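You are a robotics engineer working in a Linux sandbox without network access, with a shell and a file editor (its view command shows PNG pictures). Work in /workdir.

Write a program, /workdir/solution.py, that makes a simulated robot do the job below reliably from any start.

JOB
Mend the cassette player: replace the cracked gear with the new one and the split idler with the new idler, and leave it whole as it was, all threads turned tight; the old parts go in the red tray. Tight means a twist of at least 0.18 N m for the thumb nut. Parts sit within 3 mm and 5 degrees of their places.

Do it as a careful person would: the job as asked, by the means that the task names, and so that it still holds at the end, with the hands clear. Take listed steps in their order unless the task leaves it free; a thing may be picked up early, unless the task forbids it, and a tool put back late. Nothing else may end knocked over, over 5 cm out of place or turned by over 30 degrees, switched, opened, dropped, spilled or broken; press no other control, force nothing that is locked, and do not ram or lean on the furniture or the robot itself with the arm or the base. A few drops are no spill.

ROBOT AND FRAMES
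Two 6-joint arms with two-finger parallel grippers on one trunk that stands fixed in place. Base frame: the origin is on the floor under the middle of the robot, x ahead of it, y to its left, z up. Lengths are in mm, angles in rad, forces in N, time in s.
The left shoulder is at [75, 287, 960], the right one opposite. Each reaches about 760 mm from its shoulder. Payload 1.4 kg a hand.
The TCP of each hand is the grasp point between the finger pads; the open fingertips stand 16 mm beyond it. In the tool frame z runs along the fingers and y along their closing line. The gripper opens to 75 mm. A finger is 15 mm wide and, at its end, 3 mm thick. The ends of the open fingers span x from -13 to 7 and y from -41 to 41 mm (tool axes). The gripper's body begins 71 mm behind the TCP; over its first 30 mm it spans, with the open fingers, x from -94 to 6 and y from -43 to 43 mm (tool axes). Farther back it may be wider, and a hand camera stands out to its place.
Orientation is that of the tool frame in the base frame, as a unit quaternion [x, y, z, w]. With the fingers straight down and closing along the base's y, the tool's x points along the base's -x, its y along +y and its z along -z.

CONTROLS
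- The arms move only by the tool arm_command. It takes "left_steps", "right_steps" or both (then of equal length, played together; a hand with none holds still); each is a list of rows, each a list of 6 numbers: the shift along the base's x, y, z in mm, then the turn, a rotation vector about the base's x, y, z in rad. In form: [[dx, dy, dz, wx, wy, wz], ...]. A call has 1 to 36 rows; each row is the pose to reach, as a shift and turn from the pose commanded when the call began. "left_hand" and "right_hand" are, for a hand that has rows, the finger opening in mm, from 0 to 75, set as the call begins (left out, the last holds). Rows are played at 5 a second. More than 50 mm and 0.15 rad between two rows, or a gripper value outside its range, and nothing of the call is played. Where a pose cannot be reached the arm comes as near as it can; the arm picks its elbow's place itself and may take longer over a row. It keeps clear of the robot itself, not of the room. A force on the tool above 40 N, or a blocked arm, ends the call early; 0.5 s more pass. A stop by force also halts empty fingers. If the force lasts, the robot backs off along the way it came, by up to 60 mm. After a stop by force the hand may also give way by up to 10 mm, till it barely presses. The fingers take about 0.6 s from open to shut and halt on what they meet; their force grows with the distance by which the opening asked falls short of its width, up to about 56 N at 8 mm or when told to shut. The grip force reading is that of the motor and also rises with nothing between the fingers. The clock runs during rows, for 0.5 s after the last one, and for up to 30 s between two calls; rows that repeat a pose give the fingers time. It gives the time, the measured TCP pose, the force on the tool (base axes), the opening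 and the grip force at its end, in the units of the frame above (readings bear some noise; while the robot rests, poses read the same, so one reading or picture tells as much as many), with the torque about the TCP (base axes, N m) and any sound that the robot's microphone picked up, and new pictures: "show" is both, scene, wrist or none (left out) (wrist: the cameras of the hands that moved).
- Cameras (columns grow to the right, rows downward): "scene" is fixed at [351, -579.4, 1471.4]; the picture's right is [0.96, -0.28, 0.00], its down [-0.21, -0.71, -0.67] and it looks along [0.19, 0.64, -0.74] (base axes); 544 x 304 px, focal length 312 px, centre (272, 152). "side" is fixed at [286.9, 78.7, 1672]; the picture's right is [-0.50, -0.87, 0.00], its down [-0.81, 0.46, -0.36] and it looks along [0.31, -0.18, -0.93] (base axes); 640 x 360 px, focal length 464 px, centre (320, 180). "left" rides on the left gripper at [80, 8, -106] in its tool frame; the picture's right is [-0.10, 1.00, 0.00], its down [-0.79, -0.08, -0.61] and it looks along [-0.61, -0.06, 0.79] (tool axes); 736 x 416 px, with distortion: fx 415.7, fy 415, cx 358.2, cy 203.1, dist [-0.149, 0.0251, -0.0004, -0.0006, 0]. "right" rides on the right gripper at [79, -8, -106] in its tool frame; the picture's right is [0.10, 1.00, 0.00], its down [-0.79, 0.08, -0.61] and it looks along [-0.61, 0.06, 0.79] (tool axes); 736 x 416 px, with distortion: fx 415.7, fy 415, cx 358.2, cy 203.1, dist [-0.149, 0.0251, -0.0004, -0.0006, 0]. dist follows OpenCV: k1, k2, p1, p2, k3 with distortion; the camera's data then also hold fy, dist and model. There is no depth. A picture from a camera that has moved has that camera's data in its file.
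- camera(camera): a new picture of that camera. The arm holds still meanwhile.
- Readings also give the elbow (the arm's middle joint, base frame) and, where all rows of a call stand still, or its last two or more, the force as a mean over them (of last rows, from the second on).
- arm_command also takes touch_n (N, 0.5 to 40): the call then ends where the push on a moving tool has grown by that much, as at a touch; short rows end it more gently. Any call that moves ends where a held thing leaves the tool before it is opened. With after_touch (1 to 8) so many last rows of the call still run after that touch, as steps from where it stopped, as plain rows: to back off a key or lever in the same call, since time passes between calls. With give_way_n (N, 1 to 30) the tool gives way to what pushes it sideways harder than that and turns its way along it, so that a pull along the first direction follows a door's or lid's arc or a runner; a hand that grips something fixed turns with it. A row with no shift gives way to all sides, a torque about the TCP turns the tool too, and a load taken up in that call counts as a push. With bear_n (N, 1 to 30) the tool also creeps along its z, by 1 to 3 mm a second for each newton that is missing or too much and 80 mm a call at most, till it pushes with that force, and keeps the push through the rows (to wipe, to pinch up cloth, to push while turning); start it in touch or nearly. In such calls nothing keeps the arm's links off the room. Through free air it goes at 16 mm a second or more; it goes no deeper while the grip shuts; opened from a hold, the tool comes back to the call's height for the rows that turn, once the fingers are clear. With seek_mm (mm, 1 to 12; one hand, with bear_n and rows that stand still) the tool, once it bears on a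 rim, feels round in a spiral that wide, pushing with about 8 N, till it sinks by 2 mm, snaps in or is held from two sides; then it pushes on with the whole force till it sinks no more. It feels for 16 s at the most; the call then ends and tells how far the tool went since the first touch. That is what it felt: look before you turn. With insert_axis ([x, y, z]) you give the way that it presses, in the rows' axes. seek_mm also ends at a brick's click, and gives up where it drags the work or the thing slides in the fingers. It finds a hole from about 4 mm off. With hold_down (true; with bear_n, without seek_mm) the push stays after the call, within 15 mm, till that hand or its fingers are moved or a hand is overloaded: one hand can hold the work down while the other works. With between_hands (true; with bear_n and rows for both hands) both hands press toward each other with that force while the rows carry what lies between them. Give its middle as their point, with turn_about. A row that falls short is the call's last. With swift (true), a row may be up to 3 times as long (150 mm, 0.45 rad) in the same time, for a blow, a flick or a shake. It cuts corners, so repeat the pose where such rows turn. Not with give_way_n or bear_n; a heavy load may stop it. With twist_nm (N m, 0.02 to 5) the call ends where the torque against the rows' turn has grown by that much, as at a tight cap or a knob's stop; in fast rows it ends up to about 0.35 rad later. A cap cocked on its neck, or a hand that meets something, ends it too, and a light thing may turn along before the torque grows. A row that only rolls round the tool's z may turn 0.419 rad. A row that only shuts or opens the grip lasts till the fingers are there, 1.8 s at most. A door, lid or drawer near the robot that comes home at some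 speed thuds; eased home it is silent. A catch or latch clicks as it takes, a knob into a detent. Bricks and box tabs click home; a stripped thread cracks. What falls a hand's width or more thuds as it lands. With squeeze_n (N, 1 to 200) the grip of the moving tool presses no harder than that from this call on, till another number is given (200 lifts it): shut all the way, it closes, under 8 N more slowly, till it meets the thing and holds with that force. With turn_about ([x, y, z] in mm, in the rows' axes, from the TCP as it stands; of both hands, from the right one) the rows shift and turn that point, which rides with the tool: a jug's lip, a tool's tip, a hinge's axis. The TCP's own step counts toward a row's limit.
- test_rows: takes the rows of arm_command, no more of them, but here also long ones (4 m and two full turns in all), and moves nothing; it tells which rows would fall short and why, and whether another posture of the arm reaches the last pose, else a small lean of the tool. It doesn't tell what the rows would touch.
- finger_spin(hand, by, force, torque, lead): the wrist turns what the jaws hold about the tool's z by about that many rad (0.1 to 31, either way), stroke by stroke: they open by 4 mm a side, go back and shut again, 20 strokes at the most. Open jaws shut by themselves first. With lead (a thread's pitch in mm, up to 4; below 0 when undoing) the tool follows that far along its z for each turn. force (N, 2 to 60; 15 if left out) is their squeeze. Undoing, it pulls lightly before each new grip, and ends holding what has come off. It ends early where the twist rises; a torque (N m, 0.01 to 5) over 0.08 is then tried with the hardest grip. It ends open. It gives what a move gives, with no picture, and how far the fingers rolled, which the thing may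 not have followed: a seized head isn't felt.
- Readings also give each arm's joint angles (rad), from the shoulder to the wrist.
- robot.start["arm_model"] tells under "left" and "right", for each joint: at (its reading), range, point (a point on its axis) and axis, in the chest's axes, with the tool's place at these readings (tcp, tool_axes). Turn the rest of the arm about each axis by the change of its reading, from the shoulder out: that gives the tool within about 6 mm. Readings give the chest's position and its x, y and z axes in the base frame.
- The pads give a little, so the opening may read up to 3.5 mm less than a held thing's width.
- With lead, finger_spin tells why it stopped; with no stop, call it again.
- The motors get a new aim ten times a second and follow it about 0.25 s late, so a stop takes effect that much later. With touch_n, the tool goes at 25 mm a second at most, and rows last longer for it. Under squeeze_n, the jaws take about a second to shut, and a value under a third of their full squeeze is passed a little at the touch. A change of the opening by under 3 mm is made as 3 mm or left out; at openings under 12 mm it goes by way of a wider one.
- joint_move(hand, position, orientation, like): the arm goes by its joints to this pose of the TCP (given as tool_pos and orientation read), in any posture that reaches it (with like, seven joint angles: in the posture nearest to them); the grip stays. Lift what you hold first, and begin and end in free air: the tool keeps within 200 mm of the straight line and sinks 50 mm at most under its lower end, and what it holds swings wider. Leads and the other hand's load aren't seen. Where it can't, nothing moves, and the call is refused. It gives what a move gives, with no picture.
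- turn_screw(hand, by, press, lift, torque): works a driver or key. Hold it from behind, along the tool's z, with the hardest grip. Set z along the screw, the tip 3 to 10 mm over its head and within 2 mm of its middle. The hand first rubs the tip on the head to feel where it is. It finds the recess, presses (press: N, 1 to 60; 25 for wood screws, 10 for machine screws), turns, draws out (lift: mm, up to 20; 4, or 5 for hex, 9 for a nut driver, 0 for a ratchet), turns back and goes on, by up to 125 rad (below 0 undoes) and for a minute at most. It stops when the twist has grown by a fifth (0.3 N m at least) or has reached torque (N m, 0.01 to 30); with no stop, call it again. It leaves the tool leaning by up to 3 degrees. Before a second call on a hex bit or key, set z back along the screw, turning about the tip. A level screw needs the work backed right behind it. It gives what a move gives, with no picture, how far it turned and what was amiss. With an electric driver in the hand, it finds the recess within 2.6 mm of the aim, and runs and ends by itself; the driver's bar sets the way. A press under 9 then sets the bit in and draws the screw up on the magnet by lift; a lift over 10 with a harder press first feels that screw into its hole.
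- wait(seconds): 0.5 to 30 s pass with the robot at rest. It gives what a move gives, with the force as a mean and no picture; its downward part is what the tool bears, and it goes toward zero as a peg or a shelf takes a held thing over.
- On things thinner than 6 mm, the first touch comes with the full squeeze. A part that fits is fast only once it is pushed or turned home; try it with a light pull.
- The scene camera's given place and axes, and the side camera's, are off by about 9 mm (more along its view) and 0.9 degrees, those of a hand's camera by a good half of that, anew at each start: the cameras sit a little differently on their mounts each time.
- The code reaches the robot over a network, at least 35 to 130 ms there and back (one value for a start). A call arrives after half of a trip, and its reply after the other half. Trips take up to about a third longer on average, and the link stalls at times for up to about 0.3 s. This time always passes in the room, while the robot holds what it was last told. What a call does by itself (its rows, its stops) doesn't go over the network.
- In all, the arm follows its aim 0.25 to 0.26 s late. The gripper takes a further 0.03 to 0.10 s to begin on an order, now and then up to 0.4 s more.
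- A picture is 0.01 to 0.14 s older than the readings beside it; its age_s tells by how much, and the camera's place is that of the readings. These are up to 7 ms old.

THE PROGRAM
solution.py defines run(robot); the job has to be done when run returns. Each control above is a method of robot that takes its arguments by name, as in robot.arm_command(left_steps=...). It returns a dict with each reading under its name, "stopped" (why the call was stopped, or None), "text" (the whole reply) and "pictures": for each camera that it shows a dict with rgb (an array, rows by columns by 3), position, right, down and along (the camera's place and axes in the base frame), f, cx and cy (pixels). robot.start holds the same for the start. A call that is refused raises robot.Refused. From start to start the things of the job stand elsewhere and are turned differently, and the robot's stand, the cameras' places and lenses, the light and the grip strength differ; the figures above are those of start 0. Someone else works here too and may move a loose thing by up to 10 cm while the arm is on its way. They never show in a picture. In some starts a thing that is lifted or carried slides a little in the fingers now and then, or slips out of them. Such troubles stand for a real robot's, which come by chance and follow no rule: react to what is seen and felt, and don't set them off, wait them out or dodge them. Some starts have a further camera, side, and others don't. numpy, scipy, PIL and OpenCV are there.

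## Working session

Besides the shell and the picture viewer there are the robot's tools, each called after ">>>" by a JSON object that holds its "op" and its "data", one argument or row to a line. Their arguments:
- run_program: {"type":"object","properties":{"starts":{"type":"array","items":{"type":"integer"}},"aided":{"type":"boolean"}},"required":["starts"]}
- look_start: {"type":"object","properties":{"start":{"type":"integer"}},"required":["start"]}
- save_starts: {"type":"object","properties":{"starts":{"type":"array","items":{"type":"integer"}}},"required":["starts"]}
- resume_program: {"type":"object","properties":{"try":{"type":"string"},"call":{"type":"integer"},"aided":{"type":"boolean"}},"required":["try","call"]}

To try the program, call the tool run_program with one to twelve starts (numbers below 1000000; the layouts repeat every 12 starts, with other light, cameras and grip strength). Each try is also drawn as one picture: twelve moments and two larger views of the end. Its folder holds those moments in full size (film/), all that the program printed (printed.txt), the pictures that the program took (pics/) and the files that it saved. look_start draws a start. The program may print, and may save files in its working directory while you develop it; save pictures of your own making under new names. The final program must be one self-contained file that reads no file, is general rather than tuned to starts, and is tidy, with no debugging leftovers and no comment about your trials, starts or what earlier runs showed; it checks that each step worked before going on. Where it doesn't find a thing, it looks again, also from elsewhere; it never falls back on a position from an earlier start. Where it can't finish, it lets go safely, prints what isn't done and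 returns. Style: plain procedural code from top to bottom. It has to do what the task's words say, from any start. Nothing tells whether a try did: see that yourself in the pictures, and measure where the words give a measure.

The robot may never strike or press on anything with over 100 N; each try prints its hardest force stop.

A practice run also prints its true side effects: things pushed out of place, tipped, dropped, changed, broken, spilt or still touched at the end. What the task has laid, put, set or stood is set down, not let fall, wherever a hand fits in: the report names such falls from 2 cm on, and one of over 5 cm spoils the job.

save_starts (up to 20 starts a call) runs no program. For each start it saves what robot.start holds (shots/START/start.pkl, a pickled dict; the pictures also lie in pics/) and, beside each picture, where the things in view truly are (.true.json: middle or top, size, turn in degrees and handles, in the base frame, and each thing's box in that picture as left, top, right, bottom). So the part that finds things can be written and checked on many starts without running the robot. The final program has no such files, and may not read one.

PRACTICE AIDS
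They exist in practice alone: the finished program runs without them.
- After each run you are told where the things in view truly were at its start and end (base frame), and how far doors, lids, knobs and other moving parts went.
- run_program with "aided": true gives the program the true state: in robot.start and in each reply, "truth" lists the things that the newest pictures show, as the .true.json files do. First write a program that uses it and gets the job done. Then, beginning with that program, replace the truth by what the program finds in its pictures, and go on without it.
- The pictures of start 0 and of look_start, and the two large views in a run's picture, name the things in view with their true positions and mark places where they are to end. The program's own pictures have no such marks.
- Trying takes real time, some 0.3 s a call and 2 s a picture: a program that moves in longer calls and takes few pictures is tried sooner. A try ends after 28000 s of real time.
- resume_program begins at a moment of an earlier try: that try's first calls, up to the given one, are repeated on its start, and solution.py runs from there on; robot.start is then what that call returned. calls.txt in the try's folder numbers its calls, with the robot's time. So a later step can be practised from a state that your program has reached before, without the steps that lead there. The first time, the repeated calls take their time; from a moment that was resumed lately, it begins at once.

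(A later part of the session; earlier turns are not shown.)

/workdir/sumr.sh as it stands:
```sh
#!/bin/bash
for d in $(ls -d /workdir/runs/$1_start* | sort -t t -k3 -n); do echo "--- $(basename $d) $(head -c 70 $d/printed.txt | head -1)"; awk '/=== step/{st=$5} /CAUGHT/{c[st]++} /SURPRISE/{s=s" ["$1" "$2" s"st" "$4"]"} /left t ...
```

>>> {"op": "run_program", "data": {
  "starts": [12,13,14,15,16,17,18,19,20,21,22,23],
  "aided": true
}}

```text
start 12: the program ran to its end; ended at 403 s after 213 calls; force stops 0; side effects: none; picture: runs/030_start12/film.png
truly, at the start (base frame, mm): cassette player middle [487.0, -31.0, 776.0], turned -109.0 degrees; gear middle [460.0, 215.0, 748.0], turned -90.0 degrees; idler middle [572.0, 236.0, 748.0], turned 14.0 degrees; reel wheel middle [484.0, -67.0, 782.0], turned -109.0 degrees; bridge bar middle [484.0, -67.0, 797.0], turned -109.0 degrees; thumb nut middle [505.0, -6.0, 808.0], turned -109.0 degrees; thumb nut middle [463.0, -129.0, 808.0], turned -109.0 degrees; cracked gear middle [471.0, -37.0, 777.0], turned -109.0 degrees; split idler middle [497.0, -93.0, 777.0], turned -109.0 degrees; deck scrap top [526.0, -260.0, 744.0], turned -93.0 degrees; red tray middle [526.0, -260.0, 752.0], turned -93.0 degrees; blue tray middle [525.0, 235.0, 746.0], turned -90.0 degrees
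truly, at the end (base frame, mm): cassette player middle [428.0, -8.0, 776.0], turned -92.0 degrees; gear middle [460.0, 215.0, 748.0], turned -90.0 degrees; idler middle [572.0, 236.0, 748.0], turned 14.0 degrees; reel wheel middle [435.0, -43.0, 782.0], turned -92.0 degrees; bridge bar middle [436.0, -43.0, 797.0], turned -92.0 degrees; thumb nut middle [438.0, 22.0, 808.0], turned -92.0 degrees; thumb nut middle [178.0, 1.0, 53.0], turned 80.0 degrees; cracked gear middle [414.0, -19.0, 777.0], turned -92.0 degrees; split idler middle [456.0, -65.0, 777.0], turned -92.0 degrees; deck scrap top [526.0, -260.0, 744.0], turned -93.0 degrees; red tray middle [526.0, -260.0, 752.0], turned -93.0 degrees; blue tray middle [525.0, 235.0, 746.0], turned -90.0 degrees; orange t-shirt middle [641.0, 483.0, 781.0], its own corners (two of the hem, then the upper outer ends) [[640.0, 472.0, 783.0], [648.0, 476.0, 745.0], [660.0, 543.0, 745.0], [698.0, 440.0, 745.0]], the middle of its top edge [702.0, 488.0, 746.0], 17% lying open; teal tray middle [650.0, 490.0, 746.0], turned -90.0 degrees
Stopped: the outer thumb nut was not found. Not done: take off the outer thumb nut; take off the inner thumb nut; take off the bridge bar; take off the reel wheel; put the cracked gear in the red tray; fit the new gear; put the split idler in the red tray; fit the new idler; put back the reel wheel; put back the bridge bar; screw the outer thumb nut on tight; screw the inner thumb nut on tight; check the cracked gear in the red tray; check the split idler in the red tray; slide the player back.

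start 13: the program ran to its end; ended at 1662 s after 971 calls; force stops 0; side effects: none; picture: runs/030_start13/film.png
truly, at the start (base frame, mm): cassette player middle [538.0, -99.0, 776.0], turned -146.0 degrees; gear middle [410.0, 154.0, 748.0], turned -90.0 degrees; idler middle [533.0, 231.0, 748.0], turned -61.0 degrees; reel wheel middle [515.0, -127.0, 782.0], turned -146.0 degrees; bridge bar middle [515.0, -127.0, 797.0], turned -146.0 degrees; thumb nut middle [568.0, -90.0, 808.0], turned -146.0 degrees; thumb nut middle [461.0, -163.0, 808.0], turned -146.0 degrees; cracked gear middle [522.0, -95.0, 777.0], turned -146.0 degrees; split idler middle [509.0, -155.0, 777.0], turned -146.0 degrees; deck scrap top [471.0, -333.0, 744.0], turned -100.0 degrees; red tray middle [471.0, -333.0, 752.0], turned -100.0 degrees; blue tray middle [475.0, 174.0, 746.0], turned -90.0 degrees
truly, at the end (base frame, mm): cassette player middle [516.0, -100.0, 776.0], turned -146.0 degrees; gear middle [500.0, -95.0, 777.0], turned -68.0 degrees; idler middle [487.0, -155.0, 777.0], turned 8.0 degrees; reel wheel middle [492.0, -127.0, 782.0], turned -61.0 degrees; bridge bar middle [491.0, -127.0, 797.0], turned -146.0 degrees; thumb nut middle [546.0, -91.0, 808.0], turned -107.0 degrees; thumb nut middle [438.0, -163.0, 808.0], turned -107.0 degrees; cracked gear middle [465.0, -334.0, 748.0], turned -171.0 degrees; split idler middle [506.0, -364.0, 748.0], turned 115.0 degrees; deck scrap top [471.0, -333.0, 744.0], turned -100.0 degrees; red tray middle [471.0, -333.0, 752.0], turned -100.0 degrees; blue tray middle [476.0, 174.0, 746.0], turned -90.0 degrees; orange t-shirt middle [591.0, 433.0, 781.0], its own corners (two of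 the hem, then the upper outer ends) [[590.0, 422.0, 783.0], [598.0, 426.0, 745.0], [610.0, 493.0, 745.0], [648.0, 390.0, 745.0]], the middle of its top edge [652.0, 438.0, 746.0], 17% lying open; teal tray middle [600.0, 440.0, 746.0], turned -90.0 degrees

start 14: the program ran to its end; ended at 1748 s after 1035 calls; force stops 13, the hardest at 40 N; side effects: none; picture: runs/030_start14/film.png
truly, at the start (base frame, mm): cassette player middle [473.0, -35.0, 776.0], turned -70.0 degrees; gear middle [460.0, 215.0, 748.0], turned -90.0 degrees; idler middle [572.0, 262.0, 748.0], turned 106.0 degrees; reel wheel middle [493.0, -65.0, 782.0], turned -70.0 degrees; bridge bar middle [493.0, -65.0, 797.0], turned -70.0 degrees; thumb nut middle [471.0, -4.0, 808.0], turned -70.0 degrees; thumb nut middle [516.0, -126.0, 808.0], turned -70.0 degrees; cracked gear middle [464.0, -50.0, 777.0], turned -70.0 degrees; split idler middle [519.0, -77.0, 777.0], turned -70.0 degrees; deck scrap top [531.0, -281.0, 744.0], turned -86.0 degrees; red tray middle [531.0, -281.0, 752.0], turned -86.0 degrees; blue tray middle [525.0, 235.0, 746.0], turned -90.0 degrees
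truly, at the end (base frame, mm): cassette player middle [488.0, -23.0, 776.0], turned -73.0 degrees; gear middle [479.0, -38.0, 777.0], turned 139.0 degrees; idler middle [533.0, -68.0, 777.0], turned -124.0 degrees; reel wheel middle [507.0, -54.0, 782.0], turned -74.0 degrees; bridge bar middle [507.0, -53.0, 797.0], turned -73.0 degrees; thumb nut middle [488.0, 8.0, 808.0], turned -33.0 degrees; thumb nut middle [525.0, -116.0, 808.0], turned -49.0 degrees; cracked gear middle [516.0, -283.0, 748.0], turned -49.0 degrees; split idler middle [566.0, -254.0, 748.0], turned -14.0 degrees; blue tray middle [525.0, 235.0, 746.0], turned -90.0 degrees; red tray middle [531.0, -281.0, 752.0], turned -86.0 degrees; leaflet middle [836.0, 2.0, 873.0], turned -89.0 degrees; orange t-shirt middle [641.0, 483.0, 781.0], its own corners (two of the hem, then the upper outer ends) [[640.0, 472.0, 783.0], [648.0, 476.0, 745.0], [660.0, 543.0, 745.0], [698.0, 440.0, 745.0]], the middle of its top edge [702.0, 488.0, 746.0], 17% lying open
Stopped: the way was again and again not as expected. Not done: slide the player back.

start 15: the program ran to its end; ended at 1685 s after 995 calls; force stops 0; side effects: none; picture: runs/030_start15/film.png
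truly, at the start (base frame, mm): cassette player middle [474.0, -36.0, 776.0], turned -75.0 degrees; gear middle [294.0, 203.0, 748.0], turned -85.0 degrees; idler middle [408.0, 216.0, 748.0], turned -136.0 degrees; reel wheel middle [492.0, -68.0, 782.0], turned -75.0 degrees; bridge bar middle [492.0, -68.0, 797.0], turned -75.0 degrees; thumb nut middle [475.0, -5.0, 808.0], turned -75.0 degrees; thumb nut middle [508.0, -131.0, 808.0], turned -75.0 degrees; cracked gear middle [464.0, -50.0, 777.0], turned -75.0 degrees; split idler middle [517.0, -83.0, 777.0], turned -75.0 degrees; deck scrap top [383.0, -267.0, 744.0], turned -93.0 degrees; blue tray middle [357.0, 228.0, 746.0], turned -85.0 degrees; red tray middle [383.0, -267.0, 752.0], turned -93.0 degrees
truly, at the end (base frame, mm): cassette player middle [486.0, -32.0, 776.0], turned -77.0 degrees; gear middle [476.0, -46.0, 777.0], turned -136.0 degrees; idler middle [527.0, -80.0, 777.0], turned 148.0 degrees; reel wheel middle [503.0, -64.0, 782.0], turned -86.0 degrees; bridge bar middle [503.0, -64.0, 797.0], turned -77.0 degrees; thumb nut middle [488.0, -1.0, 808.0], turned -44.0 degrees; thumb nut middle [517.0, -128.0, 808.0], turned 137.0 degrees; cracked gear middle [400.0, -272.0, 748.0], turned -29.0 degrees; split idler middle [351.0, -247.0, 748.0], turned -127.0 degrees; deck scrap top [383.0, -267.0, 744.0], turned -93.0 degrees; red tray middle [383.0, -267.0, 752.0], turned -93.0 degrees; blue tray middle [358.0, 229.0, 746.0], turned -85.0 degrees; orange t-shirt middle [491.0, 483.0, 781.0], its own corners (two of the hem, then the upper outer ends) [[490.0, 472.0, 783.0], [498.0, 476.0, 745.0], [510.0, 543.0, 745.0], [548.0, 441.0, 745.0]], the middle of its top edge [552.0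, 488.0, 746.0], 17% lying open; teal tray middle [500.0, 490.0, 746.0], turned -90.0 degrees; yellow tub middle [510.0, -542.0, 762.0], turned -90.0 degrees

start 16: the program ran to its end; ended at 1609 s after 967 calls; force stops 1, the hardest at 40 N; side effects: none; picture: runs/030_start16/film.png
truly, at the start (base frame, mm): cassette player middle [485.0, -110.0, 776.0], turned -93.0 degrees; gear middle [499.0, 153.0, 748.0], turned -86.0 degrees; idler middle [545.0, 233.0, 748.0], turned 56.0 degrees; reel wheel middle [492.0, -146.0, 782.0], turned -93.0 degrees; bridge bar middle [492.0, -146.0, 797.0], turned -93.0 degrees; thumb nut middle [496.0, -81.0, 808.0], turned -93.0 degrees; thumb nut middle [488.0, -211.0, 808.0], turned -93.0 degrees; cracked gear middle [472.0, -121.0, 777.0], turned -93.0 degrees; split idler middle [511.0, -168.0, 777.0], turned -93.0 degrees; deck scrap top [572.0, -328.0, 744.0], turned -86.0 degrees; red tray middle [572.0, -328.0, 752.0], turned -86.0 degrees; blue tray middle [563.0, 177.0, 746.0], turned -86.0 degrees
truly, at the end (base frame, mm): cassette player middle [525.0, -96.0, 776.0], turned -95.0 degrees; gear middle [511.0, -106.0, 777.0], turned 5.0 degrees; idler middle [549.0, -154.0, 777.0], turned 94.0 degrees; reel wheel middle [531.0, -131.0, 782.0], turned 135.0 degrees; bridge bar middle [531.0, -132.0, 797.0], turned -95.0 degrees; thumb nut middle [536.0, -67.0, 808.0], turned -46.0 degrees; thumb nut middle [525.0, -196.0, 808.0], turned -75.0 degrees; cracked gear middle [545.0, -324.0, 748.0], turned 24.0 degrees; split idler middle [598.0, -308.0, 748.0], turned -62.0 degrees; deck scrap top [572.0, -329.0, 744.0], turned -86.0 degrees; red tray middle [572.0, -329.0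, 752.0], turned -86.0 degrees; blue tray middle [564.0, 177.0, 746.0], turned -87.0 degrees

start 17: the program ran to its end; ended at 1702 s after 999 calls; force stops 0; side effects: none; picture: runs/030_start17/film.png
truly, at the start (base frame, mm): cassette player middle [474.0, -84.0, 776.0], turned -98.0 degrees; gear middle [412.0, 168.0, 748.0], turned -100.0 degrees; idler middle [470.0, 125.0, 748.0], turned -23.0 degrees; reel wheel middle [478.0, -120.0, 782.0], turned -98.0 degrees; bridge bar middle [478.0, -120.0, 797.0], turned -98.0 degrees; thumb nut middle [487.0, -56.0, 808.0], turned -98.0 degrees; thumb nut middle [469.0, -184.0, 808.0], turned -98.0 degrees; cracked gear middle [460.0, -93.0, 777.0], turned -98.0 degrees; split idler middle [495.0, -143.0, 777.0], turned -98.0 degrees; deck scrap top [544.0, -317.0, 744.0], turned -96.0 degrees; red tray middle [544.0, -317.0, 752.0], turned -96.0 degrees; blue tray middle [480.0, 177.0, 746.0], turned -100.0 degrees
truly, at the end (base frame, mm): cassette player middle [483.0, -78.0, 776.0], turned -99.0 degrees; gear middle [469.0, -86.0, 777.0], turned 51.0 degrees; idler middle [504.0, -137.0, 777.0], turned -58.0 degrees; reel wheel middle [487.0, -114.0, 782.0], turned -99.0 degrees; bridge bar middle [487.0, -113.0, 797.0], turned -99.0 degrees; thumb nut middle [497.0, -49.0, 808.0], turned 104.0 degrees; thumb nut middle [477.0, -178.0, 808.0], turned -67.0 degrees; cracked gear middle [522.0, -317.0, 748.0], turned -61.0 degrees; split idler middle [571.0, -344.0, 748.0], turned 4.0 degrees; blue tray middle [480.0, 177.0, 746.0], turned -99.0 degrees; red tray middle [544.0, -317.0, 752.0], turned -96.0 degrees; orange t-shirt middle [641.0, 433.0, 781.0], its own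 corners (two of the hem, then the upper outer ends) [[640.0, 422.0, 783.0], [648.0, 426.0, 745.0], [660.0, 493.0, 745.0], [698.0, 390.0, 745.0]], the middle of its top edge [702.0, 438.0, 746.0], 17% lying open; teal tray middle [650.0, 440.0, 746.0], turned -90.0 degrees

start 18: the program ran to its end; ended at 1599 s after 928 calls; force stops 0; side effects: none; picture: runs/030_start18/film.png
truly, at the start (base frame, mm): cassette player middle [524.0, 76.0, 776.0], turned -53.0 degrees; gear middle [460.0, 315.0, 748.0], turned -90.0 degrees; idler middle [470.0, 384.0, 748.0], turned 94.0 degrees; reel wheel middle [552.0, 53.0, 782.0], turned -53.0 degrees; bridge bar middle [552.0, 53.0, 797.0], turned -53.0 degrees; thumb nut middle [513.0, 105.0, 808.0], turned -53.0 degrees; thumb nut middle [591.0, 1.0, 808.0], turned -53.0 degrees; cracked gear middle [520.0, 59.0, 777.0], turned -53.0 degrees; split idler middle [581.0, 49.0, 777.0], turned -53.0 degrees; deck scrap top [534.0, -183.0, 744.0], turned -85.0 degrees; blue tray middle [525.0, 335.0, 746.0], turned -90.0 degrees; red tray middle [534.0, -183.0, 752.0], turned -85.0 degrees
truly, at the end (base frame, mm): cassette player middle [511.0, 65.0, 776.0], turned -55.0 degrees; gear middle [507.0, 49.0, 777.0], turned -118.0 degrees; idler middle [567.0, 37.0, 777.0], turned 21.0 degrees; reel wheel middle [539.0, 42.0, 782.0], turned -38.0 degrees; bridge bar middle [538.0, 43.0, 797.0], turned -54.0 degrees; thumb nut middle [501.0, 95.0, 808.0], turned -20.0 degrees; thumb nut middle [576.0, -11.0, 808.0], turned -24.0 degrees; cracked gear middle [516.0, -178.0, 748.0], turned -99.0 degrees; split idler middle [570.0, -199.0, 748.0], turned -79.0 degrees; deck scrap top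 [534.0, -183.0, 744.0], turned -85.0 degrees; blue tray middle [525.0, 336.0, 746.0], turned -90.0 degrees; red tray middle [534.0, -183.0, 752.0], turned -85.0 degrees; yellow tub middle [660.0, -442.0, 762.0], turned -90.0 degrees; orange t-shirt middle [641.0, 583.0, 781.0], its own corners (two of the hem, then the upper outer ends) [[640.0, 573.0, 783.0], [647.0, 576.0, 745.0], [660.0, 643.0, 745.0], [698.0, 541.0, 745.0]], the middle of its top edge [702.0, 588.0, 746.0], 17% lying open

start 19: the program ran to its end; ended at 1599 s after 967 calls; force stops 0; side effects: none; picture: runs/030_start19/film.png
truly, at the start (base frame, mm): cassette player middle [487.0, 50.0, 776.0], turned -96.0 degrees; gear middle [410.0, 265.0, 748.0], turned -90.0 degrees; idler middle [491.0, 288.0, 748.0], turned -19.0 degrees; reel wheel middle [492.0, 14.0, 782.0], turned -96.0 degrees; bridge bar middle [492.0, 14.0, 797.0], turned -96.0 degrees; thumb nut middle [499.0, 79.0, 808.0], turned -96.0 degrees; thumb nut middle [485.0, -50.0, 808.0], turned -96.0 degrees; cracked gear middle [473.0, 41.0, 777.0], turned -96.0 degrees; split idler middle [510.0, -8.0, 777.0], turned -96.0 degrees; deck scrap top [496.0, -219.0, 744.0], turned -95.0 degrees; red tray middle [496.0, -219.0, 752.0], turned -95.0 degrees; blue tray middle [475.0, 285.0, 746.0], turned -90.0 degrees
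truly, at the end (base frame, mm): cassette player middle [481.0, 43.0, 776.0], turned -97.0 degrees; gear middle [466.0, 34.0, 777.0], turned -144.0 degrees; idler middle [503.0, -15.0, 777.0], turned -79.0 degrees; reel wheel middle [485.0, 7.0, 782.0], turned -106.0 degrees; bridge bar middle [486.0, 8.0, 797.0], turned -97.0 degrees; thumb nut middle [493.0, 72.0, 808.0], turned -62.0 degrees; thumb nut middle [477.0, -57.0, 808.0], turned -58.0 degrees; cracked gear middle [479.0, -219.0, 748.0], turned -169.0 degrees; split idler middle [531.0, -239.0, 748.0], turned -98.0 degrees; deck scrap top [496.0, -223.0, 744.0], turned -95.0 degrees; blue tray middle [475.0, 285.0, 746.0], turned -90.0 degrees; red tray middle [496.0, -223.0, 752.0], turned -95.0 degrees; orange t-shirt middle [591.0, 533.0, 781.0], its own corners (two of the hem, then the upper outer ends) [[590.0, 523.0, 783.0], [597.0, 526.0, 745.0], [610.0, 593.0, 745.0], [648.0, 491.0, 745.0]], the middle of its top edge [652.0, 538.0, 746.0], 17% lying open; yellow tub middle [610.0, -492.0, 762.0], turned -90.0 degrees; teal tray middle [600.0, 540.0, 746.0], turned -90.0 degrees

start 20: the program ran to its end; ended at 1589 s after 967 calls; force stops 2, the hardest at 40 N; side effects: none; picture: runs/030_start20/film.png
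truly, at the start (base frame, mm): cassette player middle [491.0, 78.0, 776.0], turned -66.0 degrees; gear middle [360.0, 315.0, 748.0], turned -90.0 degrees; idler middle [396.0, 384.0, 748.0], turned -34.0 degrees; reel wheel middle [513.0, 50.0, 782.0], turned -66.0 degrees; bridge bar middle [513.0, 50.0, 797.0], turned -66.0 degrees; thumb nut middle [487.0, 109.0, 808.0], turned -66.0 degrees; thumb nut middle [540.0, -9.0, 808.0], turned -66.0 degrees; cracked gear middle [483.0, 63.0, 777.0], turned -66.0 degrees; split idler middle [540.0, 40.0, 777.0], turned -66.0 degrees; deck scrap top [421.0, -158.0, 744.0], turned -84.0 degrees; blue tray middle [425.0, 335.0, 746.0], turned -90.0 degrees; red tray middle [421.0, -158.0, 752.0], turned -84.0 degrees
truly, at the end (base frame, mm): cassette player middle [500.0, 68.0, 776.0], turned -64.0 degrees; gear middle [493.0, 52.0, 777.0], turned -133.0 degrees; idler middle [551.0, 31.0, 777.0], turned -111.0 degrees; reel wheel middle [523.0, 40.0, 782.0], turned 141.0 degrees; bridge bar middle [524.0, 41.0, 797.0], turned -64.0 degrees; thumb nut middle [495.0, 99.0, 808.0], turned -77.0 degrees; thumb nut middle [552.0, -18.0, 808.0], turned -26.0 degrees; cracked gear middle [428.0, -157.0, 748.0], turned -147.0 degrees; split idler middle [385.0, -188.0, 748.0], turned -30.0 degrees; deck scrap top [422.0, -158.0, 744.0], turned -84.0 degrees; blue tray middle [428.0, 334.0, 746.0], turned -90.0 degrees; red tray middle [422.0, -158.0, 752.0], turned -84.0 degrees; yellow tub middle [560.0, -442.0, 762.0], turned -90.0 degrees; orange t-shirt middle [541.0, 583.0, 781.0], its own corners (two of the hem, then the upper outer ends) [[540.0, 572.0, 783.0], [548.0, 576.0, 745.0], [560.0, 643.0, 745.0], [598.0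, 540.0, 745.0]], the middle of its top edge [602.0, 588.0, 746.0], 17% lying open; teal tray middle [550.0, 590.0, 746.0], turned -90.0 degrees

start 21: the program ran to its end; ended at 258 s after 190 calls; force stops 11, the hardest at 44 N; side effects: deck scrap was pushed out of place; deck bridge is still touched; deck nut1 is still touched; picture: runs/030_start21/film.png
truly, at the start (base frame, mm): cassette player middle [514.0, -93.0, 776.0], turned -106.0 degrees; gear middle [510.0, 165.0, 748.0], turned -90.0 degrees; idler middle [529.0, 235.0, 748.0], turned 130.0 degrees; reel wheel middle [513.0, -129.0, 782.0], turned -106.0 degrees; bridge bar middle [513.0, -129.0, 797.0], turned -106.0 degrees; thumb nut middle [530.0, -66.0, 808.0], turned -106.0 degrees; thumb nut middle [495.0, -191.0, 808.0], turned -106.0 degrees; cracked gear middle [498.0, -100.0, 777.0], turned -106.0 degrees; split idler middle [527.0, -154.0, 777.0], turned -106.0 degrees; deck scrap top [604.0, -331.0, 744.0], turned -79.0 degrees; blue tray middle [575.0, 185.0, 746.0], turned -90.0 degrees
truly, at the end (base frame, mm): cassette player middle [581.0, -441.0, 799.0], turned -173.0 degrees; gear middle [510.0, 165.0, 748.0], turned -90.0 degrees; idler middle [529.0, 235.0, 748.0], turned 130.0 degrees; reel wheel middle [548.0, -454.0, 806.0], turned -173.0 degrees; bridge bar middle [548.0, -454.0, 821.0], turned -173.0 degrees; thumb nut middle [612.0, -445.0, 831.0], turned -173.0 degrees; thumb nut middle [483.0, -461.0, 832.0], turned 113.0 degrees; cracked gear middle [569.0, -429.0, 800.0], turned -173.0 degrees; split idler middle [530.0, -477.0, 801.0], turned -173.0 degrees; deck scrap top [561.0, -531.0, 744.0], turned -152.0 degrees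; red tray middle [561.0, -531.0, 752.0], turned -152.0 degrees; yellow tub middle [713.0, -630.0, 762.0], turned -76.0 degrees; blue tray middle [575.0, 185.0, 746.0], turned -90.0 degrees; orange t-shirt middle [691.0, 433.0, 781.0], its own corners (two of the hem, then the upper outer ends) [[690.0, 422.0, 783.0], [698.0, 426.0, 745.0], [710.0, 492.0, 745.0], [748.0, 390.0, 745.0]], the middle of its top edge [752.0, 438.0, 746.0], 17% lying open
Stopped: the way was again and again not as expected. Not done: take off the outer thumb nut; take off the inner thumb nut; take off the bridge bar; take off the reel wheel; put the cracked gear in the red tray; fit the new gear; put the split idler in the red tray; fit the new idler; put back the reel wheel; put back the bridge bar; screw the outer thumb nut on tight; screw the inner thumb nut on tight; check the cracked gear in the red tray; check the split idler in the red tray; slide the player back.

start 22: the program ran to its end; ended at 1663 s after 1018 calls; force stops 0; side effects: none; picture: runs/030_start22/film.png
truly, at the start (base frame, mm): cassette player middle [461.0, -96.0, 776.0], turned -94.0 degrees; gear middle [457.0, 150.0, 748.0], turned -88.0 degrees; idler middle [558.0, 154.0, 748.0], turned -137.0 degrees; reel wheel middle [468.0, -131.0, 782.0], turned -94.0 degrees; bridge bar middle [468.0, -131.0, 797.0], turned -94.0 degrees; thumb nut middle [472.0, -66.0, 808.0], turned -94.0 degrees; thumb nut middle [463.0, -196.0, 808.0], turned -94.0 degrees; cracked gear middle [447.0, -106.0, 777.0], turned -94.0 degrees; split idler middle [487.0, -153.0, 777.0], turned -94.0 degrees; deck scrap top [526.0, -333.0, 744.0], turned -93.0 degrees; red tray middle [526.0, -333.0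, 752.0], turned -93.0 degrees; blue tray middle [521.0, 173.0, 746.0], turned -88.0 degrees
truly, at the end (base frame, mm): cassette player middle [443.0, -96.0, 776.0], turned -94.0 degrees; gear middle [430.0, -106.0, 777.0], turned -152.0 degrees; idler middle [469.0, -153.0, 777.0], turned 142.0 degrees; reel wheel middle [450.0, -132.0, 782.0], turned -8.0 degrees; bridge bar middle [451.0, -131.0, 797.0], turned -94.0 degrees; thumb nut middle [454.0, -66.0, 808.0], turned -57.0 degrees; thumb nut middle [446.0, -196.0, 808.0], turned -51.0 degrees; cracked gear middle [507.0, -328.0, 748.0], turned -176.0 degrees; split idler middle [555.0, -356.0, 748.0], turned -172.0 degrees; deck scrap top [526.0, -333.0, 744.0], turned -93.0 degrees; red tray middle [526.0, -333.0, 752.0], turned -93.0 degrees; blue tray middle [522.0, 174.0, 746.0], turned -88.0 degrees; orange t-shirt middle [641.0, 433.0, 781.0], its own corners (two of the hem, then the upper outer ends) [[640.0, 422.0, 783.0], [648.0, 426.0, 745.0], [660.0, 493.0, 745.0], [698.0, 390.0, 745.0]], the middle of its top edge [702.0, 438.0, 746.0], 17% lying open; teal tray middle [650.0, 440.0, 746.0], turned -90.0 degrees

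start 23: the program ran to its end; ended at 1579 s after 959 calls; force stops 0; side effects: none; picture: runs/030_start23/film.png
truly, at the start (base frame, mm): cassette player middle [464.0, -104.0, 776.0], turned -88.0 degrees; gear middle [410.0, 160.0, 748.0], turned -96.0 degrees; idler middle [529.0, 191.0, 748.0], turned 59.0 degrees; reel wheel middle [474.0, -138.0, 782.0], turned -88.0 degrees; bridge bar middle [474.0, -138.0, 797.0], turned -88.0 degrees; thumb nut middle [471.0, -73.0, 808.0], turned -88.0 degrees; thumb nut middle [477.0, -203.0, 808.0], turned -88.0 degrees; cracked gear middle [451.0, -115.0, 777.0], turned -88.0 degrees; split idler middle [495.0, -158.0, 777.0], turned -88.0 degrees; deck scrap top [475.0, -325.0, 744.0], turned -90.0 degrees; red tray middle [475.0, -325.0, 752.0], turned -90.0 degrees; blue tray middle [476.0, 174.0, 746.0], turned -96.0 degrees
truly, at the end (base frame, mm): cassette player middle [464.0, -104.0, 776.0], turned -88.0 degrees; gear middle [451.0, -116.0, 777.0], turned 180.0 degrees; idler middle [495.0, -158.0, 777.0], turned -96.0 degrees; reel wheel middle [474.0, -138.0, 782.0], turned -77.0 degrees; bridge bar middle [474.0, -138.0, 797.0], turned -88.0 degrees; thumb nut middle [471.0, -74.0, 808.0], turned -179.0 degrees; thumb nut middle [477.0, -204.0, 808.0], turned -47.0 degrees; cracked gear middle [477.0, -324.0, 748.0], turned -170.0 degrees; split idler middle [435.0, -352.0, 748.0], turned -37.0 degrees; deck scrap top [476.0, -326.0, 744.0], turned -90.0 degrees; red tray middle [476.0, -326.0, 752.0], turned -90.0 degrees; blue tray middle [476.0, 174.0, 746.0], turned -96.0 degrees; orange t-shirt middle [591.0, 433.0, 781.0], its own corners (two of the hem,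 then the upper outer ends) [[590.0, 422.0, 783.0], [598.0, 426.0, 745.0], [610.0, 493.0, 745.0], [648.0, 390.0, 745.0]], the middle of its top edge [652.0, 438.0, 746.0], 17% lying open; teal tray middle [600.0, 440.0, 746.0], turned -90.0 degrees
```

```bash
cd /workdir; ./sumr.sh 030
```

```text
--- 030_start12 Stopped: the outer thumb nut was not found. Not done: take off the out
 [LEFT s1] [338 #79 s1 part]
--- 030_start13 
 [REF] [1649 #251 s15 way]
--- 030_start14 Stopped: the way was again and again not as expected. Not done: slide 
 [1724 #268 s15 way] [1725 #268 s15 way] [1728 #268 s15 way] [1730 #268 s15 way] [1733 #268 s15 way] [1735 #268 s15 way] [1737 #268 s15 way] [1739 #268 s15 way] [1740 #268 s15 way] caught s6:1 caught s11:5
--- 030_start15 
 caught s6:1 caught s8:2
--- 030_start16 
 [1598 #252 s15 way] [LEAD] [LEAD] caught s8:1
--- 030_start17 
 [878 #143 s8 part] [LEAD]
--- 030_start18 
 caught s9:3
--- 030_start19 
 [LEAD] caught s6:1 caught s9:1
--- 030_start20 
 [1577 #262 s15 way] [1578 #262 s15 way] [LEAD] [LEAD] caught s11:4
--- 030_start21 Stopped: the way was again and again not as expected. Not done: take o
 [LEAD] [REF] [124 #50 s1 way] [LEAD] [stroke 1.2] [LEAD] [LEAD] [166 #56 s1 way] [LEAD] [174 #57 s1 way] [LEAD] [182 #58 s1 way] [LEAD] [194 #59 s1 way] [LEAD] [202 #60 s1 way] [LEAD] [210 #61 s1 way] [LEAD] [218 #62 s1 way] [LEAD] [226 #63 s1 way] [LEAD] [LEAD] [LEAD] [LEAD]
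--- 030_start22 
 [862 #154 s8 part] [954 #168 s9 part] [floor s12 2.7]
--- 030_start23 
 caught s9:1 caught s10:1 caught s11:2
```

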